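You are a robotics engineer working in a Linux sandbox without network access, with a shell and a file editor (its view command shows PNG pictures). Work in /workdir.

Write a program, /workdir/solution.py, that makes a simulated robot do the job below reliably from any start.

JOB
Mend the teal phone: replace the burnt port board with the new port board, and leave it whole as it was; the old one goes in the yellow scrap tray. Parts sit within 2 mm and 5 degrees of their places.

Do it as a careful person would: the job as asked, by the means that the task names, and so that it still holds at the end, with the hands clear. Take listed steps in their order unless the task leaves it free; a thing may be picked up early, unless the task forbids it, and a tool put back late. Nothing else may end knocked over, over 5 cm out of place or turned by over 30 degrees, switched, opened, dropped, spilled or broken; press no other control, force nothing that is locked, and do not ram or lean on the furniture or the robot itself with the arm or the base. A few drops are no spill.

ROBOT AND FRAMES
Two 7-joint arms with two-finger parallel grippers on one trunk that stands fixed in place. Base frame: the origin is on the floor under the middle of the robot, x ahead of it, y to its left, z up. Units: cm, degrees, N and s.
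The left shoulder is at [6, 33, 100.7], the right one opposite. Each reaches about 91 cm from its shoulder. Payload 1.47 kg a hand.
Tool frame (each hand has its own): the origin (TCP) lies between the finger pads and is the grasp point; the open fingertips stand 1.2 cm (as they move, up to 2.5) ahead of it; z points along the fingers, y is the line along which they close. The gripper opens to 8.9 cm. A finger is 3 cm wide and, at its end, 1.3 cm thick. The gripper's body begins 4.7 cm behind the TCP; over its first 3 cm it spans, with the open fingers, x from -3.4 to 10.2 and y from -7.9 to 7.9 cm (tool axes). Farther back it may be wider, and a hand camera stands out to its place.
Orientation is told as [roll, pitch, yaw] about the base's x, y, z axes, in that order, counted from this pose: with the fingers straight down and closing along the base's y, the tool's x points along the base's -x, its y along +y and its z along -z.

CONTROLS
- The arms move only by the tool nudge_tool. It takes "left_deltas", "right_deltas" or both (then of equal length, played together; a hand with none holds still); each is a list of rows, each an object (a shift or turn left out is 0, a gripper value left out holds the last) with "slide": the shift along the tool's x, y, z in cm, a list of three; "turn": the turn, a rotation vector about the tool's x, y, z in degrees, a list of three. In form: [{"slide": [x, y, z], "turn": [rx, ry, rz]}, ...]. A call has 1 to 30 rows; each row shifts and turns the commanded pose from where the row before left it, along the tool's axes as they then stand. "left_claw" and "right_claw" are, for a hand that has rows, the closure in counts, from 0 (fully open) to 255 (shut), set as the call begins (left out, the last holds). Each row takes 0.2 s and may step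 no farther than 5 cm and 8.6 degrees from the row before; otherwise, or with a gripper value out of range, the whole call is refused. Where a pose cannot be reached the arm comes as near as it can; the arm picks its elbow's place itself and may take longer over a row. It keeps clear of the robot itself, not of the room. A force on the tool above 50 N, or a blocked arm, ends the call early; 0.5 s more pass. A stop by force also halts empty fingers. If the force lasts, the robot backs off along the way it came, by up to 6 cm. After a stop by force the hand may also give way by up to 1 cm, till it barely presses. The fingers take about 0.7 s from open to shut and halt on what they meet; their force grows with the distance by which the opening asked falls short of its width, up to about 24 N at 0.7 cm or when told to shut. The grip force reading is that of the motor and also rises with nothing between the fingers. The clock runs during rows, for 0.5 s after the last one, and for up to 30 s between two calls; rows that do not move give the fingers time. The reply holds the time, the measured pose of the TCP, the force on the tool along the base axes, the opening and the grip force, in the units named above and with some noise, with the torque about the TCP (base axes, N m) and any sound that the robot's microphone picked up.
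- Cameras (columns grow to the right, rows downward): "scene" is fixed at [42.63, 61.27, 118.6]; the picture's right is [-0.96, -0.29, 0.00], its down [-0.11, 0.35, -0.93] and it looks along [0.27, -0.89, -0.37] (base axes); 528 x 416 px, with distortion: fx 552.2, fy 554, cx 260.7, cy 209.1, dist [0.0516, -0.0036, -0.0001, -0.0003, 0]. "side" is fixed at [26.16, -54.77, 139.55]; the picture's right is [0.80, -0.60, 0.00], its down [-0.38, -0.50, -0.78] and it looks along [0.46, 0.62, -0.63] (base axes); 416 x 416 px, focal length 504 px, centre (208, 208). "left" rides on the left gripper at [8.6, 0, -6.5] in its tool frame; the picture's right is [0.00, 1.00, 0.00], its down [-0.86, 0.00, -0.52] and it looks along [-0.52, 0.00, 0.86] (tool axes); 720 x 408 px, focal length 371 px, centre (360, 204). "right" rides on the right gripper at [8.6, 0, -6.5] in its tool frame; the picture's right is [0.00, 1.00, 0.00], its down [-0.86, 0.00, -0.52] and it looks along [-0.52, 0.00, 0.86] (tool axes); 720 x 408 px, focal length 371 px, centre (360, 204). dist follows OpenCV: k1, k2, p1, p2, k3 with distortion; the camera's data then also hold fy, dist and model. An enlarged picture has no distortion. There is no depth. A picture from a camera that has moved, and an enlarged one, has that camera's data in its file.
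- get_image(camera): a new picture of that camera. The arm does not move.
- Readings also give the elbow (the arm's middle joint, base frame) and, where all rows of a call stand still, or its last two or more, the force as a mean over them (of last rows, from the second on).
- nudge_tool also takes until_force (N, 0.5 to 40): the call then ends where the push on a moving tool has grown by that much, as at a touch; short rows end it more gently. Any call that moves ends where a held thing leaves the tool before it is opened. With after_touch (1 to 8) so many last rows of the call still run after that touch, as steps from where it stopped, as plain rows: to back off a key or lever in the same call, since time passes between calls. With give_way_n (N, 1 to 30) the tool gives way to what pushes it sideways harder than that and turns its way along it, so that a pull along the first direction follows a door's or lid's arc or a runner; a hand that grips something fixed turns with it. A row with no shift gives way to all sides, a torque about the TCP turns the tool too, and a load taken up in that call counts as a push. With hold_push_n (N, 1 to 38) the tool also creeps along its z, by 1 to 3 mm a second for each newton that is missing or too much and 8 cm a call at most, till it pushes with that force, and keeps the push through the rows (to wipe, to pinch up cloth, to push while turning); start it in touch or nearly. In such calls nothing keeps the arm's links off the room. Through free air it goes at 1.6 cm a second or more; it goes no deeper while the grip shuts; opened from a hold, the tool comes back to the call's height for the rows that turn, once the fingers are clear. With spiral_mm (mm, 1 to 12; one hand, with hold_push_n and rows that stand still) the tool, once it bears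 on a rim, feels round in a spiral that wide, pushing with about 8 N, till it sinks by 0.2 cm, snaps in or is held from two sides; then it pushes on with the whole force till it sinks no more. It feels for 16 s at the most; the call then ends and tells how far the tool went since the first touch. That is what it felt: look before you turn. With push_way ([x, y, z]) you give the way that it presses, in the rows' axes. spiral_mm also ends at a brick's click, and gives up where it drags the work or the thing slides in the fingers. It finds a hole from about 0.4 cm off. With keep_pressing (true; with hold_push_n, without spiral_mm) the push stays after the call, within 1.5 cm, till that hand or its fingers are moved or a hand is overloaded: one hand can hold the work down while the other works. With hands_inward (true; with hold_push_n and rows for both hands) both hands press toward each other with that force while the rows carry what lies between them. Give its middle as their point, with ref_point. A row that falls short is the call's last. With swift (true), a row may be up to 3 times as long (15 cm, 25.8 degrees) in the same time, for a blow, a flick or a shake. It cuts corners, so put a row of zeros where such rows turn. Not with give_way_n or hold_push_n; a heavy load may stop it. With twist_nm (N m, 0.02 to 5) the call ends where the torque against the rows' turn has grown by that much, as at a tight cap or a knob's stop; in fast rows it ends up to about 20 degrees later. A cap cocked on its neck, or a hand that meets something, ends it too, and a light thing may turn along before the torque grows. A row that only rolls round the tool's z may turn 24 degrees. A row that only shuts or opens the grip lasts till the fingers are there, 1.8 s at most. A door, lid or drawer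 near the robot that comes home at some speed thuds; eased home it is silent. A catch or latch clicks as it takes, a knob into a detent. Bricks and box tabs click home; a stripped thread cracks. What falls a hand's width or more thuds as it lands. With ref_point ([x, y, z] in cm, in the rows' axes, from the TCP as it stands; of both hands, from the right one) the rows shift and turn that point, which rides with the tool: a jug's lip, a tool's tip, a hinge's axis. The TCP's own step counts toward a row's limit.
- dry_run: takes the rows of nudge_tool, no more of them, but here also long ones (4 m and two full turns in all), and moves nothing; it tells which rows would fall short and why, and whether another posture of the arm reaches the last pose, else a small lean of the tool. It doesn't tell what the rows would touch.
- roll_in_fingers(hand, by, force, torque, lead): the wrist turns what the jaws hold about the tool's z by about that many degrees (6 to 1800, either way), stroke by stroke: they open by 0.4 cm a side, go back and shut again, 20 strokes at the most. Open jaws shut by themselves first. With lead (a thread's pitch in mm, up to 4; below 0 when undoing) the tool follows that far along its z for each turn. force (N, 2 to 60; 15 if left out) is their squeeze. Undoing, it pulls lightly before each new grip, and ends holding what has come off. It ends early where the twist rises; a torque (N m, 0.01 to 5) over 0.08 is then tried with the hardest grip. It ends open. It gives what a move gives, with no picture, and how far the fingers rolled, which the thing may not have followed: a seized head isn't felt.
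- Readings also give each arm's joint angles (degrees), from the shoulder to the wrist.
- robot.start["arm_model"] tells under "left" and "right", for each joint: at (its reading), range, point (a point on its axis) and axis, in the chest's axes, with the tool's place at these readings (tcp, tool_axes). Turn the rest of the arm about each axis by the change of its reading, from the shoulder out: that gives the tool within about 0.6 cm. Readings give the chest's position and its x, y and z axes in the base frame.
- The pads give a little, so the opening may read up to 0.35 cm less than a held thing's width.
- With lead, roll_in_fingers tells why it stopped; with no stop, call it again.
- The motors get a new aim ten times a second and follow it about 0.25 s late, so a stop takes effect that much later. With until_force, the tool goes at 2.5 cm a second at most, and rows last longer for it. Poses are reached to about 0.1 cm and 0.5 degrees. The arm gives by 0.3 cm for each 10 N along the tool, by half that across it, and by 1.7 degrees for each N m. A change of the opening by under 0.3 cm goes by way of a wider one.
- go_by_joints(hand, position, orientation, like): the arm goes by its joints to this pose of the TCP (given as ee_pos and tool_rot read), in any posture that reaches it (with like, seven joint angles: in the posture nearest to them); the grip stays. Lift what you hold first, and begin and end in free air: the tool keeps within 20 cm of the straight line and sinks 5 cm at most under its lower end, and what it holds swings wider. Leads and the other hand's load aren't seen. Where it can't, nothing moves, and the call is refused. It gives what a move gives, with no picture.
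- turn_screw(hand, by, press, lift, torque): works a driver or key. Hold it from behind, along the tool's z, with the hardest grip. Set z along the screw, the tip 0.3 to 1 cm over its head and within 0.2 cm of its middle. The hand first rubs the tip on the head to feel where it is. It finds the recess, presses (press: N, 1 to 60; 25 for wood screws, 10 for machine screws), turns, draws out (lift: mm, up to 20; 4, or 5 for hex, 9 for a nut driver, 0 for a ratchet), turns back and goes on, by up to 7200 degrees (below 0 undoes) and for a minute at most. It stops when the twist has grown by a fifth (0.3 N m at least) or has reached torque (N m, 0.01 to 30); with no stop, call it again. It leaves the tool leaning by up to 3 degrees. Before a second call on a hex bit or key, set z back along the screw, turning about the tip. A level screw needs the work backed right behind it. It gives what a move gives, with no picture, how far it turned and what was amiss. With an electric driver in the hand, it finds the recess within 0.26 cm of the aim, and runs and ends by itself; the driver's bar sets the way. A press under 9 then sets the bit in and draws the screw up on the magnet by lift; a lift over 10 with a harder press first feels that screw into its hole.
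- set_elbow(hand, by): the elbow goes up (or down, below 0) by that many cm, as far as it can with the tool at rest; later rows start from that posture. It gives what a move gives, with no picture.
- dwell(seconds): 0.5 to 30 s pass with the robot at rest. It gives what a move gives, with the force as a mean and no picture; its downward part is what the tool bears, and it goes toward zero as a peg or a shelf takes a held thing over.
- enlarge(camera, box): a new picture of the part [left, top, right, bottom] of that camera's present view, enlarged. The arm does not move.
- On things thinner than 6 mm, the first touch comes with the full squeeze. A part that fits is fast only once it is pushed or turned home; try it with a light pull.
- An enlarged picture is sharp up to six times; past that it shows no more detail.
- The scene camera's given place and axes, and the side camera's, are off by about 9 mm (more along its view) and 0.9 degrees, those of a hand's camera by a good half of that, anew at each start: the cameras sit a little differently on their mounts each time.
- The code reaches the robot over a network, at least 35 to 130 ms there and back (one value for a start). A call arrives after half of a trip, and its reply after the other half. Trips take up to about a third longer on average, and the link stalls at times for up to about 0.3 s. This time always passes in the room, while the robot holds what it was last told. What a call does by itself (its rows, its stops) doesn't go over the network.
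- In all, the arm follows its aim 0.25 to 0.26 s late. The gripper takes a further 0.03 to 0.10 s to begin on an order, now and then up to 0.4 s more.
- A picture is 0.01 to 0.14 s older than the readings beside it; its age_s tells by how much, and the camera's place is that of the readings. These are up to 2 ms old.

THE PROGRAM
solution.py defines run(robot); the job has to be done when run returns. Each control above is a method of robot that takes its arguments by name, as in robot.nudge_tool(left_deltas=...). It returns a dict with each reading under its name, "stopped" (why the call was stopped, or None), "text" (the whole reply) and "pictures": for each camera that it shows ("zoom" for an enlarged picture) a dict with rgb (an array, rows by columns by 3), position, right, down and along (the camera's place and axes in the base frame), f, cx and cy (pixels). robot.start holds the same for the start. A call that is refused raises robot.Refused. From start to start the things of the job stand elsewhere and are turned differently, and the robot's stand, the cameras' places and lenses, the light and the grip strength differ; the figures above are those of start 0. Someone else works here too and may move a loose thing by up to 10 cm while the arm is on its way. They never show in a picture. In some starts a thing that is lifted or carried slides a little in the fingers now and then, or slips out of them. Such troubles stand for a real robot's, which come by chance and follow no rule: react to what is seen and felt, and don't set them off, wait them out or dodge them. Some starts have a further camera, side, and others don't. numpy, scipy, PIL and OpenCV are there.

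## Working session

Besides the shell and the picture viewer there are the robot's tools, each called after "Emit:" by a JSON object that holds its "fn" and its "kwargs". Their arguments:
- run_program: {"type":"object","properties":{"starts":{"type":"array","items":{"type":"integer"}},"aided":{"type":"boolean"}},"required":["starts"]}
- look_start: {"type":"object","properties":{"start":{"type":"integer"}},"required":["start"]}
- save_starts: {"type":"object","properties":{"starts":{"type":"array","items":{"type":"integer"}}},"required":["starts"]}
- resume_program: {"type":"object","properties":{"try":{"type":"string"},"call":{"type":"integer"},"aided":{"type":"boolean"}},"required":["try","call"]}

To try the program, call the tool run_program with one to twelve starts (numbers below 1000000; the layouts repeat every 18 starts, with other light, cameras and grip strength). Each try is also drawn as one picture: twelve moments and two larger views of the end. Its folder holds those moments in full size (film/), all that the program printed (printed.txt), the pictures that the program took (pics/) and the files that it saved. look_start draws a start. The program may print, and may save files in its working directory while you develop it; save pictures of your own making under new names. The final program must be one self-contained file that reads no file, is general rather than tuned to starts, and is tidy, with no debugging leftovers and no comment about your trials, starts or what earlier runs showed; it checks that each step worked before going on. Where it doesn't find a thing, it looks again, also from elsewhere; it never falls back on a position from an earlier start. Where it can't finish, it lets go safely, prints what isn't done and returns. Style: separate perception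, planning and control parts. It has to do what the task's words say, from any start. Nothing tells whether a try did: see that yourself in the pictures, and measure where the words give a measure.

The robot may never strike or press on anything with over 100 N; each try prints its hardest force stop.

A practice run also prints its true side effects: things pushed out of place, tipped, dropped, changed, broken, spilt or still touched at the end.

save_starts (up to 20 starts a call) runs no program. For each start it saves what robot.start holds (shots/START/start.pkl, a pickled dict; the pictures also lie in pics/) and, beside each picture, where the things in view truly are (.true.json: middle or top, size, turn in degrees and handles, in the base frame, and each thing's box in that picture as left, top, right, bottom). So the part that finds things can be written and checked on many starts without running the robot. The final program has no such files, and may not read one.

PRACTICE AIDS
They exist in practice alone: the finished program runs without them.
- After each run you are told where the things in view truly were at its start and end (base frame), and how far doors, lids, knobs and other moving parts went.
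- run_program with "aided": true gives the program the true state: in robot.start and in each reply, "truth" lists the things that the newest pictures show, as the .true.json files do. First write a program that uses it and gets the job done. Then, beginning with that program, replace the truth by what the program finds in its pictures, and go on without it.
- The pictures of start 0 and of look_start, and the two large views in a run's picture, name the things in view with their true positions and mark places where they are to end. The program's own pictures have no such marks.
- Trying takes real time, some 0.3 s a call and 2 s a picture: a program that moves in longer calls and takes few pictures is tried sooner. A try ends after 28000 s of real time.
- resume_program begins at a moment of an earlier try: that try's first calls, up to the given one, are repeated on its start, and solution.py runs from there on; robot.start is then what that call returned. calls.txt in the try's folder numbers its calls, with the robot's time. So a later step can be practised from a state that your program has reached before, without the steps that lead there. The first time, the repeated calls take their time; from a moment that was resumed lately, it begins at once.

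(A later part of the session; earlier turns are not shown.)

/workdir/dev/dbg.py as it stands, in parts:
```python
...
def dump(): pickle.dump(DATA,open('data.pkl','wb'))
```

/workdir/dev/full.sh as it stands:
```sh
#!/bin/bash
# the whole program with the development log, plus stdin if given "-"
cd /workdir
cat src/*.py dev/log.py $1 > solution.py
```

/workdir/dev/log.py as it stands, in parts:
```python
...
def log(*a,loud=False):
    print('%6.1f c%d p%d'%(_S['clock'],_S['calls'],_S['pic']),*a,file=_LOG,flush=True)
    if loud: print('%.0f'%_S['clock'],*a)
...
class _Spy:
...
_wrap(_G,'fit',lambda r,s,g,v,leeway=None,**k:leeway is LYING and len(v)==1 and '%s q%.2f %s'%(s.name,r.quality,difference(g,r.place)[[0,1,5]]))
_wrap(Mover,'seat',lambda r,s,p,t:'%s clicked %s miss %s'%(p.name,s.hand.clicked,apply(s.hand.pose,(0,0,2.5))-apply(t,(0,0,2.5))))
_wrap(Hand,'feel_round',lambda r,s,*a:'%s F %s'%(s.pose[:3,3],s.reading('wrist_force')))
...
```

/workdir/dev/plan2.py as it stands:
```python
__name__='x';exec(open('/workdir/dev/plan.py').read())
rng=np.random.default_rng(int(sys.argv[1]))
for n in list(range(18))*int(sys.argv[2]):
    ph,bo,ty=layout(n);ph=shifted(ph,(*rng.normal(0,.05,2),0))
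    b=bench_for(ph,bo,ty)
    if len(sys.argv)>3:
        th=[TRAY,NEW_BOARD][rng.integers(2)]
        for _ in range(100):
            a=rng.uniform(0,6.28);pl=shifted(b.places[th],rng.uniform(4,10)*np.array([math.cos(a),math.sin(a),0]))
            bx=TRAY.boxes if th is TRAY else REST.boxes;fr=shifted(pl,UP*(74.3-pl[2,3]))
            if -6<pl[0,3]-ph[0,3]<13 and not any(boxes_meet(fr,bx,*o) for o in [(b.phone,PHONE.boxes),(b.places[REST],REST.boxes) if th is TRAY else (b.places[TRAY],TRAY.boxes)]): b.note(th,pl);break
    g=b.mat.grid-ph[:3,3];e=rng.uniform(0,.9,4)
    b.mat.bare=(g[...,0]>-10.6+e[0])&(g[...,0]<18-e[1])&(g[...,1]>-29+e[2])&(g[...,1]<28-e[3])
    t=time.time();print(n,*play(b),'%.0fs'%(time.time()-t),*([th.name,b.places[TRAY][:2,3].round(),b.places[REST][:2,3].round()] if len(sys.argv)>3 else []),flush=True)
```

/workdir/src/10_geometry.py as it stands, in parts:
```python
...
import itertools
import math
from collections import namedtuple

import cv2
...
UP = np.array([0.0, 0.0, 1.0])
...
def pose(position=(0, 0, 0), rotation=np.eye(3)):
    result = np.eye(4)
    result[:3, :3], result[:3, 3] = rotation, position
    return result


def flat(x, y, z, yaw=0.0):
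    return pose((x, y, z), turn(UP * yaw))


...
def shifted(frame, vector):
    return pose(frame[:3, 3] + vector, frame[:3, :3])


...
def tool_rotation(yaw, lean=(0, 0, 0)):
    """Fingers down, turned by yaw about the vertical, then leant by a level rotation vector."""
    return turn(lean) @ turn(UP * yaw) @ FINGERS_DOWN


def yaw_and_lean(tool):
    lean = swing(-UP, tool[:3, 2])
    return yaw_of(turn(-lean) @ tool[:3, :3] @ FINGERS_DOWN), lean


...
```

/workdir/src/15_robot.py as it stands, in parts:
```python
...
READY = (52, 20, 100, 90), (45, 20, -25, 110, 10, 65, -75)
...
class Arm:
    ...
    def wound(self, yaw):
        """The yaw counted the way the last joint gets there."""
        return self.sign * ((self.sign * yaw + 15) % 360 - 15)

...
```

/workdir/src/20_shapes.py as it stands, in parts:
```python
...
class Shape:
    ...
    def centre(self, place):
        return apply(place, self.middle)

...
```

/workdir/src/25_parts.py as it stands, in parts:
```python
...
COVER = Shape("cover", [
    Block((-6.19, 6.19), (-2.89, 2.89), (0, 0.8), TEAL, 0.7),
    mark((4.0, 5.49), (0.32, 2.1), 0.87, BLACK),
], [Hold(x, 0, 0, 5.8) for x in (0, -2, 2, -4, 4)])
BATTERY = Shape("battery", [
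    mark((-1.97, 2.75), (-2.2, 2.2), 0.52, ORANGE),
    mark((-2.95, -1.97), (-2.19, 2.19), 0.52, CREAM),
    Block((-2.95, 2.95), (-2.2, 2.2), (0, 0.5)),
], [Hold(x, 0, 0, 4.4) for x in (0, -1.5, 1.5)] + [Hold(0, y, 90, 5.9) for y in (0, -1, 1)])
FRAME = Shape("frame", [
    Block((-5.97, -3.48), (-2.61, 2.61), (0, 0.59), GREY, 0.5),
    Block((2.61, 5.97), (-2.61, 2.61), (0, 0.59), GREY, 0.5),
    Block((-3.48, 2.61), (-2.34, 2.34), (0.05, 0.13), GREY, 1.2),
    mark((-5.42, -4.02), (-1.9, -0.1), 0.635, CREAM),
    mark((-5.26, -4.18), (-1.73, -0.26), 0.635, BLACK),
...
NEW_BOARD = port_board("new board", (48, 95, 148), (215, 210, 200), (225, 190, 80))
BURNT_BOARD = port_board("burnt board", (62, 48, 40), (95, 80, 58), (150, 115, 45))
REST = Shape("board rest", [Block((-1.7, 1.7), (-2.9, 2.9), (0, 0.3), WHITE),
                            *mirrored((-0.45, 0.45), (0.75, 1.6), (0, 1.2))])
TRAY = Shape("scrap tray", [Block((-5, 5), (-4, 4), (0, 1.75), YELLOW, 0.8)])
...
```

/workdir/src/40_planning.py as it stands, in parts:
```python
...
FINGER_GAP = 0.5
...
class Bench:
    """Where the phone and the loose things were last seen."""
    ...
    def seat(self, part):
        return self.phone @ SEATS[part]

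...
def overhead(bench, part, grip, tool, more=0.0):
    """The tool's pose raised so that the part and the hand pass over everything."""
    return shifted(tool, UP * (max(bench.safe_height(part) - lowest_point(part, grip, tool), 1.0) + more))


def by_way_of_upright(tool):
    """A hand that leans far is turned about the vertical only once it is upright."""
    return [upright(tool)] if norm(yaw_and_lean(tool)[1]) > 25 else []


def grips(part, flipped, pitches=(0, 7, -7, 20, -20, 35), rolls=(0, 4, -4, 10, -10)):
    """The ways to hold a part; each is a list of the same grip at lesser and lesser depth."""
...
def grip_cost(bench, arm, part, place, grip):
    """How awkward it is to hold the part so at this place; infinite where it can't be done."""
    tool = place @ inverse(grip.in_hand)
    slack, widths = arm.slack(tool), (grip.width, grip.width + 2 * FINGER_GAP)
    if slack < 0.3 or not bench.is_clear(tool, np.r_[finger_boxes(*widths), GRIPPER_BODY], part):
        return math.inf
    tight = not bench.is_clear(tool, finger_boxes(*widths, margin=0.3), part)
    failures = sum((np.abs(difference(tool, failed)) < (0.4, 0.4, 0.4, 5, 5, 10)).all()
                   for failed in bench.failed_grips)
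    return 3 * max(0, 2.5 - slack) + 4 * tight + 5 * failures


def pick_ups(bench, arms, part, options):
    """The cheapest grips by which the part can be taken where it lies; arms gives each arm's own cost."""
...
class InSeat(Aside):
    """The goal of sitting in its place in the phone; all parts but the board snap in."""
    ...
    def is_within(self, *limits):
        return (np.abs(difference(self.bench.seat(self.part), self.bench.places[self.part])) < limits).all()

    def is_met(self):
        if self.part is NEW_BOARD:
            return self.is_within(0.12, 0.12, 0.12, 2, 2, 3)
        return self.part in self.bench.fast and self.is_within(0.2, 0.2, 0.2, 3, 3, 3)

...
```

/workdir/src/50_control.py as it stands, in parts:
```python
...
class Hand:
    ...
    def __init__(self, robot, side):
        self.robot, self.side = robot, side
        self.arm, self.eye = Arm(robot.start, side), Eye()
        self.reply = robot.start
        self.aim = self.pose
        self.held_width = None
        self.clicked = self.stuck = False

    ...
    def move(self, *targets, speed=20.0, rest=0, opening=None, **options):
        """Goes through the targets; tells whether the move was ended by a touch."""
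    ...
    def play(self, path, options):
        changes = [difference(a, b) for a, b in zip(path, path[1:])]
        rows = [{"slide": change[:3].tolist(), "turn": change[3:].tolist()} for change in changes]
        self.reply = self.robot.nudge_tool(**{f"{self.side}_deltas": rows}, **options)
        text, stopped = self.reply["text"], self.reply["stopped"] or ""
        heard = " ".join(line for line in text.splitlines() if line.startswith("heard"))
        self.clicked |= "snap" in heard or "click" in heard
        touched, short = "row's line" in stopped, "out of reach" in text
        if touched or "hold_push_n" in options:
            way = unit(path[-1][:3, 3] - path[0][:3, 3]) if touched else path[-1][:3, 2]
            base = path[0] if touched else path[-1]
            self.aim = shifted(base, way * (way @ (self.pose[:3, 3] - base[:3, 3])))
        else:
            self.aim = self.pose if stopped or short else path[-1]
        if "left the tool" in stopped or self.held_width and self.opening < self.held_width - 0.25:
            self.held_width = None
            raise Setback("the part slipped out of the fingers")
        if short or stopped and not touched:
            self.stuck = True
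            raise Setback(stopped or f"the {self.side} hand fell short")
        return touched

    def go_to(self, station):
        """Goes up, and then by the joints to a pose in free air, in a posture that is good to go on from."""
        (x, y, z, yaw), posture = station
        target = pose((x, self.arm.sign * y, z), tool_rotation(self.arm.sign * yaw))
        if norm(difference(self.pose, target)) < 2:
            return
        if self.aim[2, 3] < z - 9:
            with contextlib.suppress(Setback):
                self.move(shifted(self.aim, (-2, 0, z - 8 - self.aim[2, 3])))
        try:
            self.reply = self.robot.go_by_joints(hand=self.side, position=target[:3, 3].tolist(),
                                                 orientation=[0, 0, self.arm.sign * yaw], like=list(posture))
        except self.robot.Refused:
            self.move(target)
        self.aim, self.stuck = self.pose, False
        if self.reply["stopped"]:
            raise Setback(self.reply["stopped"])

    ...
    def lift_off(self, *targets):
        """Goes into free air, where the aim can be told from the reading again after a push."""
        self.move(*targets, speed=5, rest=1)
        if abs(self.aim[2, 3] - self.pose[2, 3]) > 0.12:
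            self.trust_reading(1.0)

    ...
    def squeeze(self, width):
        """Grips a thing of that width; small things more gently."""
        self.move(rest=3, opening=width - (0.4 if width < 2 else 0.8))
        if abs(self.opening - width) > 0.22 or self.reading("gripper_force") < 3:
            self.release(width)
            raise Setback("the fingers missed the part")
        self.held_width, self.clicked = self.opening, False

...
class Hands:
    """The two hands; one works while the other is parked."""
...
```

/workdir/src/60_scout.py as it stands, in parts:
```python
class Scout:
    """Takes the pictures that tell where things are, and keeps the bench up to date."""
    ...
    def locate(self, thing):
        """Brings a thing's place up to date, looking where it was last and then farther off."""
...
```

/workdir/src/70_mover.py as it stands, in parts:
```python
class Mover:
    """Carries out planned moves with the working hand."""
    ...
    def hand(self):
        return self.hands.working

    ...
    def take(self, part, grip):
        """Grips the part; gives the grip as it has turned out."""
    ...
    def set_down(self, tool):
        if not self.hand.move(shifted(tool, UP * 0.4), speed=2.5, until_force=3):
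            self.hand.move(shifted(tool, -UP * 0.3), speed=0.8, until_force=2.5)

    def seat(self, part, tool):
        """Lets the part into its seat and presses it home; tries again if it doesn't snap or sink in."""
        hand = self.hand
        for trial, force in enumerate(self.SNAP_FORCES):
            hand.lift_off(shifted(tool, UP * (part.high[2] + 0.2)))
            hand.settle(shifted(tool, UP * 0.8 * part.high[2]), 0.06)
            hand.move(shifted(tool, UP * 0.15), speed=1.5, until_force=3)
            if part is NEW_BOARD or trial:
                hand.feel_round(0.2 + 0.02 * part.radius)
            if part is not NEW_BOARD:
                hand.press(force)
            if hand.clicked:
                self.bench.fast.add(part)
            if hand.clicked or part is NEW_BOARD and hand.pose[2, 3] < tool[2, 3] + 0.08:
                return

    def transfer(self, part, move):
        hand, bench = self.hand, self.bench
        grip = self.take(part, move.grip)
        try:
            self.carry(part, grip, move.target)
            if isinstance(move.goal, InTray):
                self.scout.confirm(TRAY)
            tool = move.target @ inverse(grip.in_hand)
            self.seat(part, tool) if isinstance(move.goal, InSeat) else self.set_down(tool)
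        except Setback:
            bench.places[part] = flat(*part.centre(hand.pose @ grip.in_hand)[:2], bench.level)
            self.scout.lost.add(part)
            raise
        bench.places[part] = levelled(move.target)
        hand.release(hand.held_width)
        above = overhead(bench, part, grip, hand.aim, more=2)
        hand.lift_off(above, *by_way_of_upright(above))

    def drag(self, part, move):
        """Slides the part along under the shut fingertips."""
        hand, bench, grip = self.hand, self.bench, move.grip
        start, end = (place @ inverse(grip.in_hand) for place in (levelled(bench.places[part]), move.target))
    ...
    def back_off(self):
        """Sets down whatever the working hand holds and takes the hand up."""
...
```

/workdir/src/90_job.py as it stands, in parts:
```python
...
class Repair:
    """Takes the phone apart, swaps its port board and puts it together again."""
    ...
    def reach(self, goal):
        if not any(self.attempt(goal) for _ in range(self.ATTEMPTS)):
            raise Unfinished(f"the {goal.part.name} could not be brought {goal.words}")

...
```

```bash
cd /workdir && cat > dev/ed.py <<'E'
def sub(p,a,b):
    import glob
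    p=glob.glob(f'/workdir/src/{p}*')[0]
    s=open(p).read();assert s.count(a)==1,(p,a,s.count(a));open(p,'w').write(s.replace(a,b))
def between(p,a,b,new):
    import glob
    p=glob.glob(f'/workdir/src/{p}*')[0]
    s=open(p).read();i=s.index(a);j=s.index(b,i) if b else len(s);open(p,'w').write(s[:i]+new+s[j:])
E
python3 - <<'E'
exec(open('/workdir/dev/ed.py').read())
sub('10','import math\n','import math\nimport re\n')
sub('50','''        heard = " ".join(line for line in text.splitlines() if line.startswith("heard"))
        self.clicked |= "snap" in heard or "click" in heard
''','''        heard = " ".join(line for line in text.splitlines() if line.startswith("heard"))
        for sound in re.findall("snap|click|pop", heard):
            self.snapped = sound != "pop"
''')
sub('50','self.clicked = self.stuck','self.snapped = self.stuck')
sub('50','self.held_width, self.clicked','self.held_width, self.snapped')
sub('70','''            if part is NEW_BOARD or trial:''','''            if part in (NEW_BOARD, BATTERY) or trial:''')
sub('70','''            if hand.clicked:
                self.bench.fast.add(part)
            if hand.clicked or part''','''            if hand.snapped or part''')
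sub('70','''            self.seat(part, tool) if isinstance(move.goal, InSeat) else self.set_down(tool)
''','''            if isinstance(move.goal, InSeat):
                self.seat(part, tool)
            else:
                self.set_down(tool)
''')
sub('70','''        hand.lift_off(above, *by_way_of_upright(above))

    def drag''','''        hand.lift_off(above, *by_way_of_upright(above))
        if hand.snapped and isinstance(move.goal, InSeat):
            bench.fast.add(part)

    def drag''')
sub('40','[1]) > 25 else','[1]) > 40 else')
sub('40','''    slack, widths = arm.slack(tool), (grip.width, grip.width + 2 * FINGER_GAP)
''','''    above, widths = shifted(tool, 7 * UP), (grip.width, grip.width + 2 * FINGER_GAP)
    slack = min(arm.slack(stop) for stop in (tool, above, *by_way_of_upright(above)))
''')
sub('40','self.is_within(0.2, 0.2, 0.2, 3, 3, 3)','self.is_within(0.16, 0.16, 0.16, 3, 3, 3)')
sub('90','''    with contextlib.suppress(Setback):
        hands.working and hands.working.go_to(READY)''','''    if hands.working:
        with contextlib.suppress(Setback):
            hands.working.go_to(READY)''')
E
sed -i 's/s.hand.clicked/s.hand.snapped/' dev/log.py
cat > dev/sum.sh <<'E'
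#!/bin/bash
# short summary of runs
for p in "$@"; do for r in /workdir/runs/$p*; do echo "== $(basename $r): $(grep -E '^.{12,22} +\. .*heard' $r/log.txt | sed 's/.*heard: //' | tr '\n' ' ')"; grep -E 'SETBACK|DONE.*InSeat|END' $r/log.txt | sed -E 's/ c[0-9]+ p[0-9]+//; s/advance DONE //; s/InSeat //; s/\([0-9.]+s\)//; s/ +/ /g' | cut -c1-130; done; done
E
dev/sum.sh 031_start6; python3 dev/plan2.py 0 1 | grep -E '~|FAIL' | cut -c1-120; dev/full.sh
```

```text
== 031_start6: pop pop pop snap snap pop snap, snap 
 270.8 new board [-0.02 0.03 0.02 0. 0. -0.08] 
 303.9 frame [ 0.02 -0. 0. -0. 0. 0.29] 
 316.3 SETBACK in advance the part slipped out of the fingers
 368.0 battery [ 0. 0.05 0.1 -0. 0. 0.11] 
 415.1 cover [-0.01 0. 0.07 0. -0. 0.11] 
 442.7 END real 507 cpu 25
0 coR(72,-14) baR(59,12) frR(60,-23) buR/7~1.2 neR frR baR coR 3s
2 coL(63,6) baL(62,17) frL(53,25) buR neR frR~0.9 baL coL 3s
3 coL(68,25) baL(61,6) frL(77,14) buL/20~1.0 neL/8~1.5 frL baL coL 4s
4 coL(68,35) baL(62,16) frL(76,30) buL/7~1.5 neL frL baL coL 3s
5 coL(68,25) baL(62,6) frL(62,-3) buL/20~0.6 neL/7 frL baL coL 4s
6 coL(68,20) baL(62,1) frL(62,-8)/7 buR/7~1.4 neR/7~1.4 frR baR~1.3 coL 5s
10 coL(63,23) baL(61,6) frL(65,-10) buL neR(61,-1)*/7~1.5! neL frL baL coL 12s
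13 coL(68,30) baL(62,11) frL(77,14) buL/20~1.0 neR(65,-5)* neL frL baL coL 12s
14 coR(67,-17) baR(58,12) frR(66,10)~0.9 buR neR frR~0.9 baR coR 5s
```

Emit:
{"fn": "run_program", "kwargs": {"starts": [13,8,14,20], "aided": true}}

```text
start 13: the program ran to its end; ended at 465 s after 276 calls; force stops 0; side effects: none; picture: runs/035_start13/film.png
truly, at the start (base frame, cm): new port board middle [70.3, -13.1, 75.6], turned -39.0 degrees; teal back cover middle [68.0, 11.0, 76.8], turned -90.0 degrees; scrap top [80.5, -8.0, 74.6], turned -90.0 degrees; orange phone middle [64.0, -31.0, 74.6], turned -86.0 degrees; board rest middle [70.3, -13.1, 74.8], turned -129.0 degrees
truly, at the end (base frame, cm): new port board middle [68.0, 16.0, 76.6], turned -90.0 degrees; teal back cover middle [68.0, 11.0, 76.8], turned -90.0 degrees; burnt port board middle [80.4, -8.0, 74.8], turned -90.0 degrees; scrap top [80.5, -8.0, 74.6], turned -90.0 degrees; orange phone middle [64.0, -31.0, 74.6], turned -86.0 degrees; board rest middle [70.3, -13.1, 74.8], turned -129.0 degrees; new phone screen middle [79.0, -32.0, 75.6], turned 90.0 degrees; screen rest middle [79.0, -32.0, 74.8], turned -90.0 degrees; yellow scrap tray middle [80.5, -8.0, 75.1], turned -90.0 degrees; screen press middle [67.5, -51.0, 76.5], turned -90.0 degrees
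The phone is whole again with its new port board, and the burnt one is in the scrap tray.
465 END real 453 cpu 32

start 8: the program ran to its end; ended at 436 s after 260 calls; force stops 0; side effects: none; picture: runs/035_start8/film.png
truly, at the start (base frame, cm): new port board middle [52.8, -11.1, 75.6], turned 21.0 degrees; teal back cover middle [58.0, 1.0, 76.8], turned -90.0 degrees; scrap top [70.5, -18.0, 74.6], turned -90.0 degrees; board rest middle [52.8, -11.1, 74.8], turned -69.0 degrees; orange phone middle [54.0, -41.0, 74.6], turned -86.0 degrees; yellow scrap tray middle [70.5, -18.0, 75.1], turned -90.0 degrees
truly, at the end (base frame, cm): new port board middle [58.0, 6.0, 76.6], turned -90.0 degrees; grey speaker frame middle [58.0, 1.0, 76.7], turned -90.0 degrees; orange phone battery middle [58.0, 1.4, 76.8], turned -90.0 degrees; teal back cover middle [58.0, 1.0, 76.8], turned -90.0 degrees; burnt port board middle [70.5, -18.0, 74.8], turned -90.0 degrees; scrap top [70.5, -18.0, 74.6], turned -90.0 degrees; board rest middle [52.8, -11.1, 74.8], turned -69.0 degrees; yellow scrap tray middle [70.5, -18.0, 75.1], turned -90.0 degrees; orange phone middle [54.0, -41.0, 74.6], turned -86.0 degrees; new phone screen middle [69.0, -42.0, 75.6], turned 90.0 degrees; screen rest middle [69.0, -42.0, 74.8], turned -90.0 degrees
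328 SETBACK in advance the part slipped out of the fingers
Starting over with the battery: the part slipped out of the fingers.
The phone is whole again with its new port board, and the burnt one is in the scrap tray.
436 END real 428 cpu 21

start 14: the program ran to its end; ended at 383 s after 244 calls; force stops 0; side effects: none; picture: runs/035_start14/film.png
truly, at the start (base frame, cm): new port board middle [59.0, -26.9, 75.6], turned -17.0 degrees; teal back cover middle [58.0, -4.0, 76.8], turned -90.0 degrees; scrap top [67.8, -3.8, 74.6], turned 142.0 degrees; board rest middle [59.0, -26.9, 74.8], turned -107.0 degrees; orange phone middle [54.0, -46.0, 74.6], turned -86.0 degrees; yellow scrap tray middle [67.8, -3.8, 75.1], turned 142.0 degrees; new phone screen middle [69.0, -47.0, 75.6], turned 90.0 degrees; screen rest middle [69.0, -47.0, 74.8], turned -90.0 degrees
truly, at the end (base frame, cm): new port board middle [58.0, 0.9, 76.6], turned -90.0 degrees; teal back cover middle [58.0, -4.0, 76.8], turned -90.0 degrees; burnt port board middle [68.8, -5.1, 74.8], turned -164.0 degrees; scrap top [67.8, -3.8, 74.6], turned 142.0 degrees; board rest middle [59.0, -26.9, 74.8], turned -107.0 degrees; yellow scrap tray middle [67.8, -3.8, 75.1], turned 142.0 degrees; orange phone middle [54.0, -46.0, 74.6], turned -86.0 degrees; new phone screen middle [69.0, -47.0, 75.6], turned 90.0 degrees; screen rest middle [69.0, -47.0, 74.8], turned -90.0 degrees; phone leaflet middle [89.5, -2.4, 87.3], turned -90.0 degrees
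155 SETBACK in advance the part slipped out of the fingers
Starting over with the burnt board: the part slipped out of the fingers.
The phone is whole again with its new port board, and the burnt one is in the scrap tray.
383 END real 394 cpu 19

start 20: the program ran to its end; ended at 427 s after 266 calls; force stops 0; side effects: none; picture: runs/035_start20/film.png
truly, at the start (base frame, cm): new port board middle [52.7, -10.6, 75.6], turned 7.0 degrees; teal back cover middle [53.0, 6.0, 76.8], turned -90.0 degrees; scrap top [65.5, -13.0, 74.6], turned -90.0 degrees; board rest middle [52.7, -10.6, 74.8], turned -83.0 degrees; orange phone middle [49.0, -36.0, 74.6], turned -86.0 degrees; yellow scrap tray middle [65.5, -13.0, 75.1], turned -90.0 degrees; new phone screen middle [64.0, -37.0, 75.6], turned 90.0 degrees; screen rest middle [64.0, -37.0, 74.8], turned -90.0 degrees
truly, at the end (base frame, cm): new port board middle [53.0, 10.9, 76.6], turned -90.0 degrees; grey speaker frame middle [53.0, 6.0, 76.7], turned -90.0 degrees; orange phone battery middle [53.0, 6.4, 76.8], turned -90.0 degrees; teal back cover middle [53.0, 6.0, 76.8], turned -90.0 degrees; burnt port board middle [65.6, -12.9, 74.8], turned -90.0 degrees; scrap top [65.5, -13.0, 74.6], turned -90.0 degrees; orange phone middle [49.0, -36.0, 74.6], turned -86.0 degrees; screen press middle [52.5, -56.0, 76.5], turned -90.0 degrees; phone leaflet middle [84.9, 6.0, 87.3], turned -90.0 degrees; board rest middle [52.7, -10.6, 74.8], turned -83.0 degrees; new phone screen middle [64.0, -37.0, 75.6], turned 90.0 degrees; screen rest middle [64.0, -37.0, 74.8], turned -90.0 degrees; yellow scrap tray middle [65.5, -13.0, 75.1], turned -90.0 degrees
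289 SETBACK in advance the fingers missed the part
Starting over with the frame: the fingers missed the part.
The phone is whole again with its new port board, and the burnt one is in the scrap tray.
427 END real 430 cpu 21
```

```bash
cd /workdir && dev/sum.sh 035; awk '$1>268 && $1<312' runs/035_start20/log.txt | cut -c1-190; awk '$1>150 && $1<185' runs/035_start14/log.txt | grep -v '    \. ' | cut -c1-190
```

```text
== 035_start13: pop pop pop snap snap snap 
 326.3 new board [-0.02 -0.04 0.06 0. 0. -0.01] 
 361.4 frame [ 0.05 -0.01 0.08 -0. -0. -0.02] 
 403.2 battery [ 0. -0.01 0.04 0. 0. 0.01] 
 441.6 cover [-0.01 0. -0.02 0. 0. 0.47] 
 465.2 END real 453 cpu 32
== 035_start14: pop pop pop snap snap snap 
 155.3 SETBACK in advance the part slipped out of the fingers
 214.4 new board [ 0.04 -0.01 0. 0. -0. -0.12] 
 294.7 frame [ 0.03 -0.01 0. 0. 0. 0.17] 
 331.2 battery [-0. 0. -0.02 0. 0. 0.52] 
 360.2 cover [-0.02 0.01 -0.04 -0. -0. -0.12] 
 382.7 END real 394 cpu 19
== 035_start20: pop pop pop snap snap snap 
 260.3 new board [ 0.03 -0.01 0.06 0. -0. -0. ] 
 289.1 SETBACK in advance the fingers missed the part
 308.8 new board [ 0.06 -0.01 -0.02 0. 0. 0.06] 
 337.7 frame [ 0.02 0.01 0.01 0. -0. 0.15] 
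 372.6 battery [ 0.01 -0. 0.04 -0. 0. 0.07] 
 400.6 cover [ 0.01 0.01 -0.01 0. -0. 0.41] 
 427.3 END real 430 cpu 21
== 035_start8: pop pop pop snap snap snap 
 267.1 new board [-0. -0.01 0.02 0. -0. 0.13] 
 299.9 frame [ 0.03 0. 0.02 -0. 0. -0.18] 
 328.0 SETBACK in advance the part slipped out of the fingers
 377.8 battery [ 0.02 0.01 0.01 0. -0. 0.06] 
 407.6 cover [-0.02 0.02 -0.01 -0. 0. 0.08] 
 436.2 END real 428 cpu 21
 268.9 c163 p47     . l 0 [51.99, 20.1, 100.08] [0.0, 0.0, 90.1] F [-1.0, 0.8, -1.2] w 8.87 0.1 
 268.9 c163 p47 go_to left (52, 20, 100, 90) (0.0s)
 272.0 c164 p47     . l 9 [60.84, 19.53, 88.43] [0.0, -8.0, 45.0] F [-0.5, -0.2, -0.5] w 8.87 0.1 
 274.8 c166 p48     . l 11 [61.97, 26.35, 87.35] [0.1, 21.9, 89.9] F [0.5, -0.1, -0.4] w 8.87 0.0 
 277.6 c168 p49     . l 11 [63.12, 19.71, 88.35] [-0.1, -8.2, 135.0] F [0.5, 0.4, 1.0] w 8.87 0.0 
 277.6 c169 p50 identify frame q0.83 [61.94 20.93 74.18] y-89.8 t0.0 eye [0.374, -0.331, 0.017, -0.415, 0.067, 0.328] TRUE [62.0, 20.9, 74.5] y-90 t0 (0.1s)
 277.6 c169 p50 plan_move frame InSeat InSeat left w5.2 cost 2 tool [61.96 16.63 76.49] yaw 270 lean [-0.  0.] -> [52.99  6.02 76.34] y-89.9 t0.0 (0.2s)
 282.5 c170 p50     . l 20 [61.89, 16.42, 80.21] [-0.2, 0.0, -89.9] F [-0.1, 0.0, 0.1] w 6.18 0.0 
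 282.5 c171 p51 fit frame q0.89 [ 0.01 -0.01 -0.08] (0.0s)
 285.3 c172 p51     . l 11 [61.93, 16.53, 77.09] [-0.2, -0.1, -89.9] F [-0.4, 0.6, -0.7] w 6.18 0.0 
 286.4 c173 p51     . l 3 [61.87, 16.46, 76.37] [-0.2, -0.1, -89.9] F [-0.5, 0.3, 0.1] w 6.18 0.1 
 287.8 c174 p51     . l 3 [61.99, 16.45, 76.56] [0.0, 0.0, -89.9] F [1.3, -1.2, 3.2] w 4.43 0.2 
 289.1 c175 p51     . l 3 [61.93, 16.43, 76.4] [0.0, -0.1, -89.9] F [0.5, 0.3, 0.4] w 6.21 0.2 
 289.1 c175 p51 SETBACK in advance the fingers missed the part
 291.1 c176 p51     . l 7 [61.93, 16.46, 82.43] [0.0, 0.0, -89.9] F [-0.4, 0.2, -0.2] w 6.21 0.0 
 293.4 c177 p51     . l 9 [63.18, 22.01, 88.33] [0.1, -8.0, -135.1] F [0.1, 0.4, -1.2] w 8.87 0.1 
 296.0 c179 p52     . l 10 [60.48, 15.53, 87.37] [-0.3, 21.9, -105.3] F [-0.3, -0.8, -0.2] w 8.87 0.1 
 298.8 c181 p53     . l 11 [61.09, 22.21, 88.42] [0.0, -8.2, -60.3] F [-0.3, -0.3, 0.1] w 8.87 0.1 
 298.8 c182 p54 identify frame q0.85 [69.55 22.83 74.16] y-85.9 t0.0 eye [0.374, -0.331, 0.017, -0.415, 0.067, 0.328] TRUE [69.5, 22.8, 74.5] y-86 t0 (1.3s)
 298.8 c182 p54 advance DONE frame Aside  (1.3s)
 303.3 c183 p54     . l 13 [52.56, 10.26, 86.4] [-0.1, -8.2, -135.0] F [-0.4, 0.0, 0.4] w 8.87 0.0 
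 306.0 c185 p55     . l 10 [51.48, 5.48, 84.76] [0.1, 21.9, -105.1] F [-0.6, 0.1, 0.1] w 8.87 0.0 
 308.8 c187 p56     . l 11 [53.24, 10.17, 86.32] [0.0, -7.7, -60.3] F [0.6, -0.2, -0.1] w 8.87 0.1 
 308.8 c188 p57 identify new board q0.87 [52.97 10.92 76.32] y-89.9 t0.0 eye [0.374, -0.331, 0.017, -0.415, 0.067, 0.328] TRUE [53.0, 10.9, 76.6] y-90 t0 (0.1s)
 308.8 c188 p57 advance DONE new board InSeat [ 0.06 -0.01 -0.02  0.    0.    0.06] (0.2s)
 308.8 c188 p57 plan_move frame InSeat InSeat left w5.2 cost 2 tool [69.86 18.54 76.48] yaw 274 lean [ 0. -0.] -> [52.99  6.02 76.34] y-89.9 t0.0 (0.1s)
 311.0 c189 p57     . l 7 [69.94, 18.43, 80.18] [-0.2, 0.1, -86.0] F [0.3, -0.5, 0.1] w 6.2 0.1 
 311.0 c190 p58 fit frame q0.89 [ 0.01 -0.05 -0.05] (0.0s)
 155.3 c95 p27 SETBACK in advance the part slipped out of the fingers
 160.0 c100 p29 scan burnt board 10 0.57 [68.69 -5.13 74.67] y-165.0 t180.0 | 0.34 [54.87 -5.59 74.67] y0.0 t180.0 | 0.29 [54.87 -2.59 74.67] y0.0 t180.0 (2.1s)
 170.6 c106 p32 identify burnt board q0.72 [68.75 -5.08 74.76] y-164.0 t176.1 eye [-0.442, 0.49, -0.249, -0.171, -0.032, 0.299] TRUE [68.8, -5.1, 74.8] y-164 t0 (0.1s)
 170.6 c106 p32 advance DONE burnt board InTray  (2.3s)
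 178.7 c112 p35 identify new board q0.80 [ 58.97 -26.86  75.42] y-17.0 t0.0 eye [-0.442, 0.49, -0.249, -0.171, -0.032, 0.299] TRUE [59.0, -26.9, 75.6] y-17 t0 (0.1s)
 178.7 c112 p35 plan_move new board InSeat InSeat right w1.6 cost 2 tool [ 58.97 -26.86  77.99] yaw -107 lean [-0. -0.] -> [57.99  1.   76.39] y-90.0 t0.0 (0.2s)
 184.2 c114 p36 fit new board q0.76 [ 0.01 -0.06 -0.02] (0.0s)
```

```bash
cd /workdir && cat >> dev/log.py <<'E'
import pickle as _pk
_SH={s.name:s for s in (COVER,BATTERY,FRAME,NEW_BOARD,BURNT_BOARD,TRAY,REST)}
_adv=Repair.advance
def _advance(s,g):
    b=s.bench;nm=lambda t:[getattr(k,'name','mat') for k in t]
    _S.setdefault('states',{})[_S['calls']]=_pk.dumps(dict(phone=b.phone,fast=nm(b.fast),places={k.name:v for k,v in b.places.items()},bare=b.mat.bare,known=nm(s.scout.known),lost=nm(s.scout.lost),
        hands=[(h.aim,h.eye.error,h.eye.calibrated,h is s.hands.working) for h in s.hands.both]))
    _pk.dump(_S['states'],open('states.pkl','wb'))
    return _adv(s,g)
Repair.advance=_advance
def restore(robot,folder,call):
    "the program's state at a call of an earlier try"
    d=_pk.loads(_pk.load(open(f'/workdir/runs/{folder}/states.pkl','rb'))[call])
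    st=_pk.load(open('/workdir/shots/%d/start.pkl'%(int(folder.split('start')[1])%18),'rb'));robot.start={**st,**robot.start,'pictures':st['pictures']}
    hands=Hands(_Spy(robot));_S['calls']=call
    for h,(aim,err,cal,w) in zip(hands.both,d['hands']):
        h.aim,h.eye.error,h.eye.calibrated=aim,err,cal
        if w: hands.working=h
    r=Repair.__new__(Repair);r.hands,r.scout=hands,Scout(hands);r.bench=r.scout.bench=b=Bench(d['phone']);r.mover=Mover(hands,r.scout)
    T={**_SH,'mat':b.mat};b.fast={T[k] for k in d['fast']};b.places={T[k]:v for k,v in d['places'].items()};b.mat.bare=d['bare']
    r.scout.known={T[k] for k in d['known']};r.scout.lost={T[k] for k in d['lost']}
    return r
def drop(r,part,xy,lean=(0,0,0),spin=0,more=0):
    "takes the part and lets it fall over xy"
    b=r.bench
    if part not in r.scout.known: r.scout.locate(part)
    ways=pick_ups(b,{r.hands.working.arm:0},part,list(grips(part,b.places[part][2,2]<0)))
    grip=r.mover.take(part,ways[0][2]);h=r.hands.working
    h.move(overhead(b,part,grip,h.aim),speed=3)
    y=h.arm.sign*np.clip(abs(h.arm.wound(yaw_and_lean(h.aim)[0]))+spin,40,290)
    t=pose((0,0,70),tool_rotation(y,lean));t[:2,3]=np.array(xy)-part.centre(t@grip.in_hand)[:2]
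    h.move(overhead(b,part,grip,t,more),speed=14,rest=1)
    h.held_width=None;h.move(rest=2,opening=grip.width+2)
    b.places[part]=flat(*xy,b.level);r.scout.lost.add(part);r.scout.known-={part,b.mat};r.mover.back_off()
def scenario(r,goal,name,*a,**k):
    t=_S['clock'];log('SCENARIO',name,a,k)
    try:
        drop(r,goal.part,*a,**k);t=_S['clock'];p=_S['pic'];r.reach(goal);print(name,'ok %.0fs'%(_S['clock']-t),'pic',p);return True
    except (Unfinished,Setback) as e: print(name,'FAILED at %.0f'%_S['clock'],e);return False
E
dev/full.sh
```

```text
(no output)
```

Emit:
{"fn": "run_program", "kwargs": {"starts": [1,7,9,17], "aided": true}}

```text
start 1: the program ran to its end; ended at 380 s after 223 calls; force stops 0; side effects: none; picture: runs/036_start1/film.png
truly, at the start (base frame, cm): new port board middle [53.3, -13.3, 75.6], turned -11.0 degrees; teal back cover middle [58.0, 6.0, 76.8], turned -90.0 degrees; scrap top [63.7, -7.1, 74.6], turned 43.0 degrees; board rest middle [53.3, -13.3, 74.8], turned -101.0 degrees; orange phone middle [54.0, -36.0, 74.6], turned -86.0 degrees; yellow scrap tray middle [63.7, -7.1, 75.1], turned 43.0 degrees; new phone screen middle [69.0, -37.0, 75.6], turned 90.0 degrees; screen rest middle [69.0, -37.0, 74.8], turned -90.0 degrees; screen press middle [57.5, -56.0, 76.5], turned -90.0 degrees
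truly, at the end (base frame, cm): new port board middle [58.0, 11.0, 76.6], turned -90.0 degrees; grey speaker frame middle [58.0, 6.0, 76.7], turned -90.0 degrees; orange phone battery middle [58.0, 6.4, 76.8], turned -90.0 degrees; teal back cover middle [58.0, 6.0, 76.8], turned -90.0 degrees; burnt port board middle [63.7, -6.9, 74.8], turned -91.0 degrees; scrap top [63.7, -7.1, 74.6], turned 43.0 degrees; orange phone middle [54.0, -36.0, 74.6], turned -86.0 degrees; yellow scrap tray middle [63.7, -7.1, 75.1], turned 43.0 degrees; screen press middle [57.5, -56.0, 76.5], turned -90.0 degrees; board rest middle [53.3, -13.3, 74.8], turned -101.0 degrees; phone leaflet middle [89.2, 5.4, 87.3], turned -90.0 degrees; new phone screen middle [69.0, -37.0, 75.6], turned 90.0 degrees
The phone is whole again with its new port board, and the burnt one is in the scrap tray.
380 END real 397 cpu 22

start 7: the program ran to its end; ended at 431 s after 267 calls; force stops 0; side effects: none; picture: runs/036_start7/film.png
truly, at the start (base frame, cm): new port board middle [65.5, -31.4, 75.6], turned -12.0 degrees; teal back cover middle [58.0, -4.0, 76.8], turned -90.0 degrees; scrap top [65.2, -18.1, 74.6], turned 34.0 degrees; orange phone middle [54.0, -46.0, 74.6], turned -86.0 degrees; board rest middle [65.5, -31.4, 74.8], turned -102.0 degrees; yellow scrap tray middle [65.2, -18.1, 75.1], turned 34.0 degrees; new phone screen middle [69.0, -47.0, 75.6], turned 90.0 degrees; screen rest middle [69.0, -47.0, 74.8], turned -90.0 degrees
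truly, at the end (base frame, cm): new port board middle [58.0, 0.9, 76.6], turned -90.0 degrees; teal back cover middle [58.0, -4.0, 76.8], turned -90.0 degrees; burnt port board middle [65.2, -18.0, 74.8], turned -101.0 degrees; scrap top [65.2, -18.1, 74.6], turned 34.0 degrees; yellow scrap tray middle [65.2, -18.1, 75.1], turned 34.0 degrees; board rest middle [65.5, -31.4, 74.8], turned -102.0 degrees; orange phone middle [54.0, -46.0, 74.6], turned -86.0 degrees; new phone screen middle [69.0, -47.0, 75.6], turned 90.0 degrees; screen rest middle [69.0, -47.0, 74.8], turned -90.0 degrees; phone leaflet middle [89.6, -2.9, 87.3], turned -90.0 degrees
232 SETBACK in advance the part slipped out of the fingers
Starting over with the frame: the part slipped out of the fingers.
The phone is whole again with its new port board, and the burnt one is in the scrap tray.
430 END real 468 cpu 27

start 9: the program ran to its end; ended at 347 s after 220 calls; force stops 0; side effects: none; picture: runs/036_start9/film.png
truly, at the start (base frame, cm): new port board middle [70.3, -5.2, 75.6], turned 23.0 degrees; teal back cover middle [63.0, 1.0, 76.8], turned -90.0 degrees; scrap top [75.5, -18.0, 74.6], turned -90.0 degrees; board rest middle [70.3, -5.2, 74.8], turned -67.0 degrees; orange phone middle [59.0, -41.0, 74.6], turned -86.0 degrees; yellow scrap tray middle [75.5, -18.0, 75.1], turned -90.0 degrees
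truly, at the end (base frame, cm): new port board middle [63.0, 6.0, 76.6], turned -90.0 degrees; teal back cover middle [63.0, 1.0, 76.8], turned -90.0 degrees; burnt port board middle [75.4, -17.8, 74.8], turned -90.0 degrees; scrap top [75.5, -18.0, 74.6], turned -90.0 degrees; orange phone middle [59.0, -41.0, 74.6], turned -86.0 degrees; yellow scrap tray middle [75.5, -18.0, 75.1], turned -90.0 degrees; board rest middle [70.3, -5.2, 74.8], turned -67.0 degrees; new phone screen middle [74.0, -42.0, 75.6], turned 90.0 degrees; screen rest middle [74.0, -42.0, 74.8], turned -90.0 degrees
The phone is whole again with its new port board, and the burnt one is in the scrap tray.
347 END real 375 cpu 23

start 17: the program ran to its end; ended at 353 s after 218 calls; force stops 0; side effects: none; picture: runs/036_start17/film.png
truly, at the start (base frame, cm): new port board middle [60.8, -6.7, 75.6], turned -32.0 degrees; teal back cover middle [63.0, 11.0, 76.8], turned -90.0 degrees; scrap top [72.0, 12.3, 74.6], turned -107.0 degrees; board rest middle [60.8, -6.7, 74.8], turned -122.0 degrees; orange phone middle [59.0, -31.0, 74.6], turned -86.0 degrees
truly, at the end (base frame, cm): new port board middle [63.0, 15.9, 76.6], turned -90.0 degrees; grey speaker frame middle [63.0, 11.0, 76.7], turned -90.0 degrees; teal back cover middle [63.0, 11.0, 76.8], turned -90.0 degrees; burnt port board middle [72.0, 12.3, 74.8], turned -107.0 degrees; scrap top [72.0, 12.3, 74.6], turned -107.0 degrees; yellow scrap tray middle [72.0, 12.3, 75.1], turned -107.0 degrees; board rest middle [60.8, -6.7, 74.8], turned -122.0 degrees; orange phone middle [59.0, -31.0, 74.6], turned -86.0 degrees; screen press middle [62.5, -51.0, 76.5], turned -90.0 degrees
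159 SETBACK in advance the fingers missed the part
Starting over with the burnt board: the fingers missed the part.
The phone is whole again with its new port board, and the burnt one is in the scrap tray.
353 END real 374 cpu 23
```

```bash
cd /workdir && dev/sum.sh 036; awk '$1>143 && $1<180' runs/036_start17/log.txt | cut -c1-190; grep -E 'plan_move (new|burnt)' runs/036_start{9,17,7}/log.txt | cut -c1-200
```

```text
== 036_start1: pop pop pop snap snap snap 
 237.8 new board [-0.01 -0. -0. 0. 0. -0.04] 
 285.4 frame [ 0. -0.01 0.02 0. 0. 0.2 ] 
 324.1 battery [ 0. -0. 0.01 0. -0. 0.39] 
 354.5 cover [-0.01 -0.01 -0.01 -0. 0. -0.19] 
 380.0 END real 397 cpu 22
== 036_start17: pop pop pop snap snap snap 
 158.7 SETBACK in advance the fingers missed the part
 231.6 new board [ 0.03 -0.03 0.06 0. 0. 0.13] 
 262.6 frame [ 0.01 -0. 0.05 -0. 0. -0.4 ] 
 300.9 battery [ 0.02 -0.01 0.06 0. -0. 0.14] 
 330.1 cover [-0. -0. 0. 0. -0. -0.17] 
 353.1 END real 374 cpu 23
== 036_start7: pop pop pop snap pop snap, snap snap 
 216.9 new board [ 0.02 -0.03 0.02 0. -0. -0.08] 
 231.5 SETBACK in advance the part slipped out of the fingers
 294.4 new board [ 0.04 -0.02 0.04 -0. -0. -0.13] 
 328.8 frame [ 0.04 0.01 0.04 0. -0. -0.07] 
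 374.6 battery [-0. 0. 0.03 0. -0. 0.04] 
 409.1 cover [-0.01 0.01 -0.01 -0. 0. 0.27] 
 430.5 END real 468 cpu 27
== 036_start9: pop pop pop snap snap snap 
 227.5 new board [ 0. 0.02 0.06 0. -0. 0.32] 
 259.5 frame [ 0.01 -0.01 0.01 0. 0. -0.34] 
 295.3 battery [ 0.02 0.01 0.04 0. -0. -0.11] 
 324.0 cover [ 0.01 0.02 0. 0. -0. 0.11] 
 346.8 END real 375 cpu 23
 145.4 c83 p25     . l 11 [66.81, 9.48, 87.95] [0.1, 22.3, -149.9] F [0.5, -0.7, 0.2] w 8.88 0.1 
 148.3 c85 p26     . l 11 [71.94, 14.0, 88.89] [0.3, -7.6, -104.8] F [0.1, 0.2, 0.1] w 8.88 0.1 
 148.3 c86 p27 identify scrap tray q0.78 [72.01 12.3  74.15] y73.0 t0.0 eye [-0.553, -0.208, -1.081, 0.066, 0.092, 0.176] TRUE [72.0, 12.3, 75.1] y-107 t0 (0.1s)
 148.3 c86 p27 plan_move burnt board InTray InTray left w1.6 cost 2 tool [63.01 15.96 78.89] yaw 180 lean [0. 0.] -> [72.01 12.3  74.55] y-107.0 t0.0 (0.6s)
 152.1 c87 p27     . l 13 [62.95, 15.87, 80.27] [-0.1, 0.4, -179.8] F [-0.2, -1.1, 0.6] w 2.63 0.2 
 153.5 c88 p27     . l 4 [62.98, 15.86, 79.33] [-0.1, 0.3, -179.8] F [0.0, -0.2, 0.0] w 2.63 0.0 
 154.4 c89 p27     . l 1 [63.05, 15.93, 79.41] [-0.1, 0.4, -179.8] F [-0.1, 0.6, -0.3] w 2.63 0.1 
 155.3 c90 p27     . l 2 [63.07, 15.96, 78.86] [-0.1, 0.4, -179.8] F [-0.1, -0.1, -0.4] w 2.63 0.0 
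 156.9 c91 p27     . l 3 [63.17, 15.86, 79.28] [-0.2, 0.5, -179.8] F [0.6, -0.3, 5.1] w 1.25 3.2 
 158.7 c92 p27     . l 3 [63.12, 15.86, 79.27] [-0.2, 0.5, -179.8] F [-0.2, 0.2, 0.6] w 2.61 0.1 
 158.7 c92 p27 SETBACK in advance the fingers missed the part
 160.2 c93 p27     . l 5 [63.0, 15.97, 82.28] [-0.2, 0.5, -179.8] F [0.3, 0.1, 0.5] w 2.61 0.1 
 162.6 c94 p27     . l 9 [62.46, 16.52, 86.19] [-0.2, -7.8, 135.1] F [-0.5, -1.0, -0.1] w 8.87 0.2 
 165.4 c96 p28     . l 11 [57.4, 15.87, 84.47] [0.0, 22.2, 179.8] F [-0.1, 0.1, 0.0] w 8.87 0.0 
 168.2 c98 p29     . l 11 [62.4, 15.43, 86.19] [0.1, -7.8, -135.0] F [0.5, 0.4, -0.1] w 8.87 0.1 
 168.2 c99 p30 identify burnt board q0.67 [63.05 15.97 76.4 ] y-89.8 t0.0 eye [-0.553, -0.208, -1.081, 0.066, 0.092, 0.176] TRUE [63.0, 16.0, 76.6] y-90 t0 (0.2s)
 168.2 c99 p30 plan_move burnt board InTray InTray left w1.6 cost 9 tool [63.08 15.97 79.13] yaw 180 lean [ 0. -7.] -> [72.01 12.3  74.55] y-107.0 t0.0 (0.6s)
 171.6 c100 p30     . l 10 [63.04, 15.99, 80.56] [0.0, 7.2, -179.6] F [-0.7, 0.4, 0.3] w 2.63 0.0 
 172.9 c101 p30     . l 4 [63.07, 15.98, 79.6] [0.0, 7.2, -179.6] F [0.0, -0.3, -0.2] w 2.63 0.2 
 173.9 c102 p30     . l 2 [63.11, 15.98, 79.11] [0.0, 7.2, -179.6] F [0.3, 0.6, -0.3] w 2.63 0.1 
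 175.2 c103 p30     . l 3 [63.11, 15.98, 79.12] [0.0, 7.2, -179.6] F [-0.6, 0.9, -0.3] w 1.61 13.3 
 176.2 c104 p30     . l 2 [63.08, 15.97, 80.14] [0.0, 7.2, -179.6] F [-0.1, -0.3, -0.4] w 1.61 13.5 
 177.8 c105 p30     . l 5 [72.06, 12.21, 80.01] [0.0, 7.1, 163.1] F [-0.2, 0.5, -0.7] w 1.61 13.5 
 177.8 c106 p31 fit scrap tray q0.68 [-0.03  0.15 -0.02] (0.0s)
 179.4 c107 p31     . l 5 [72.06, 12.22, 77.69] [0.0, 7.2, 163.1] F [0.0, -0.3, -0.2] w 1.61 13.5 
runs/036_start9/log.txt: 148.6 c88 p27 plan_move burnt board InTray InTray right w1.6 cost 9 tool [63.02  6.   79.08] yaw -180 lean [ 0. -7.] -> [ 75.46 -17.97  74.6 ] y-89.8 t0.0 (0.7s)
runs/036_start9/log.txt: 184.3 c115 p34 plan_move new board InSeat InSeat right w1.6 cost 2 tool [70.31 -5.24 78.02] yaw -67 lean [-0. -0.] -> [62.99  6.   76.35] y-89.9 t0.0 (0.2s)
runs/036_start17/log.txt: 148.3 c86 p27 plan_move burnt board InTray InTray left w1.6 cost 2 tool [63.01 15.96 78.89] yaw 180 lean [0. 0.] -> [72.01 12.3  74.55] y-107.0 t0.0 (0.6s)
runs/036_start17/log.txt: 168.2 c99 p30 plan_move burnt board InTray InTray left w1.6 cost 9 tool [63.08 15.97 79.13] yaw 180 lean [ 0. -7.] -> [72.01 12.3  74.55] y-107.0 t0.0 (0.6s)
runs/036_start17/log.txt: 201.3 c122 p37 plan_move new board InSeat InSeat left w1.6 cost 9 tool [60.76 -6.71 78.1 ] yaw 238 lean [-6.  4.] -> [63.01 15.96 76.32] y-90.0 t0.0 (0.2s)
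runs/036_start7/log.txt: 145.2 c86 p27 plan_move burnt board InTray InTray right w1.6 cost 2 tool [58.    0.98 78.89] yaw -180 lean [0. 0.] -> [ 65.2  -18.05  74.57] y-101.4 t0.0 (0.5s)
runs/036_start7/log.txt: 177.9 c109 p34 plan_move new board InSeat InSeat right w1.6 cost 2 tool [ 65.52 -31.35  77.96] yaw -102 lean [-0. -0.] -> [58.    0.98 76.32] y-90.0 t0.0 (0.1s)
```

```bash
cd /workdir && grep -E 'plan_move|DONE' runs/036_start1/log.txt | cut -c1-170; cat > dev/ex3.py <<'E'
def run(robot):
    r=restore(robot,'036_start1',CALL);g=InSeat(r.bench,NEW_BOARD)
    for name,xy,k in SC:
        if not scenario(r,g,name,xy,**k): break
    log('END')
E
python3 -c "
import pickle;print(list(pickle.load(open('/workdir/runs/036_start1/states.pkl','rb'))))"
```

```text
  47.5 c24 p11 plan_move cover Aside Aside left w5.8 cost 2 tool [58.    6.01 78.58] yaw 270 lean [-0.  0.] -> [67.    7.01 74.21] y-90.0 t0.0 (1.0s)
  79.2 c40 p14 advance DONE cover Aside  (0.3s)
  85.9 c44 p16 plan_move battery Aside Aside left w4.4 cost 2 tool [58.    6.42 78.95] yaw 270 lean [-0.  0.] -> [58.   22.01 74.21] y-90.0 t0.0 (1.5s)
 113.9 c60 p19 advance DONE battery Aside  (0.2s)
 120.5 c64 p21 plan_move frame Aside Aside left w5.2 cost 2 tool [58.    1.71 78.67] yaw 270 lean [-0.  0.] -> [67.   21.01 74.21] y-90.0 t0.0 (0.8s)
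 149.6 c80 p24 advance DONE frame Aside  (0.2s)
 159.0 c86 p27 plan_move burnt board InTray InTray left w1.6 cost 9 tool [58.03 10.98 79.08] yaw 180 lean [-0. -7.] -> [63.7  -7.08 74.6 ] y-91.6 t0.0 (0.6s)
 188.7 c105 p31 advance DONE burnt board InTray  (0.2s)
 197.8 c111 p34 plan_move new board InSeat InSeat left w1.6 cost 2 tool [ 53.31 -13.33  78.01] yaw 259 lean [ 0. -0.] -> [58.   10.98 76.36] y-90.0 t0.0 (0.2s)
 237.8 c139 p38 advance DONE new board InSeat [-0.01 -0.   -0.    0.    0.   -0.04] (0.3s)
 237.8 c139 p38 plan_move frame InSeat InSeat left w5.2 cost 2 tool [67.03 16.64 76.55] yaw 90 lean [ 0. -0.] -> [58.    6.01 76.36] y-90.0 t0.0 (0.3s)
 285.4 c168 p42 advance DONE frame InSeat [ 0.   -0.01  0.02  0.    0.    0.2 ] (0.3s)
 285.4 c168 p42 plan_move battery InSeat InSeat left w4.4 cost 2 tool [57.97 21.93 76.67] yaw 270 lean [ 0. -0.] -> [58.    6.42 76.51] y-90.0 t0.0 (0.4s)
 324.1 c189 p46 advance DONE battery InSeat [ 0.   -0.    0.01  0.   -0.    0.39] (0.3s)
 324.1 c189 p46 plan_move cover InSeat InSeat left w5.8 cost 2 tool [66.93  6.88 76.36] yaw 270 lean [-0. -0.] -> [58.    6.01 76.36] y-90.0 t0.0 (0.4s)
 354.5 c209 p50 advance DONE cover InSeat [-0.01 -0.01 -0.01 -0.    0.   -0.19] (0.3s)
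 373.4 c221 p56 advance DONE burnt board InTray  (0.4s)
[24, 34, 40, 54, 60, 74, 80, 99, 105, 133, 139, 162, 168, 183, 189, 203, 209]
```

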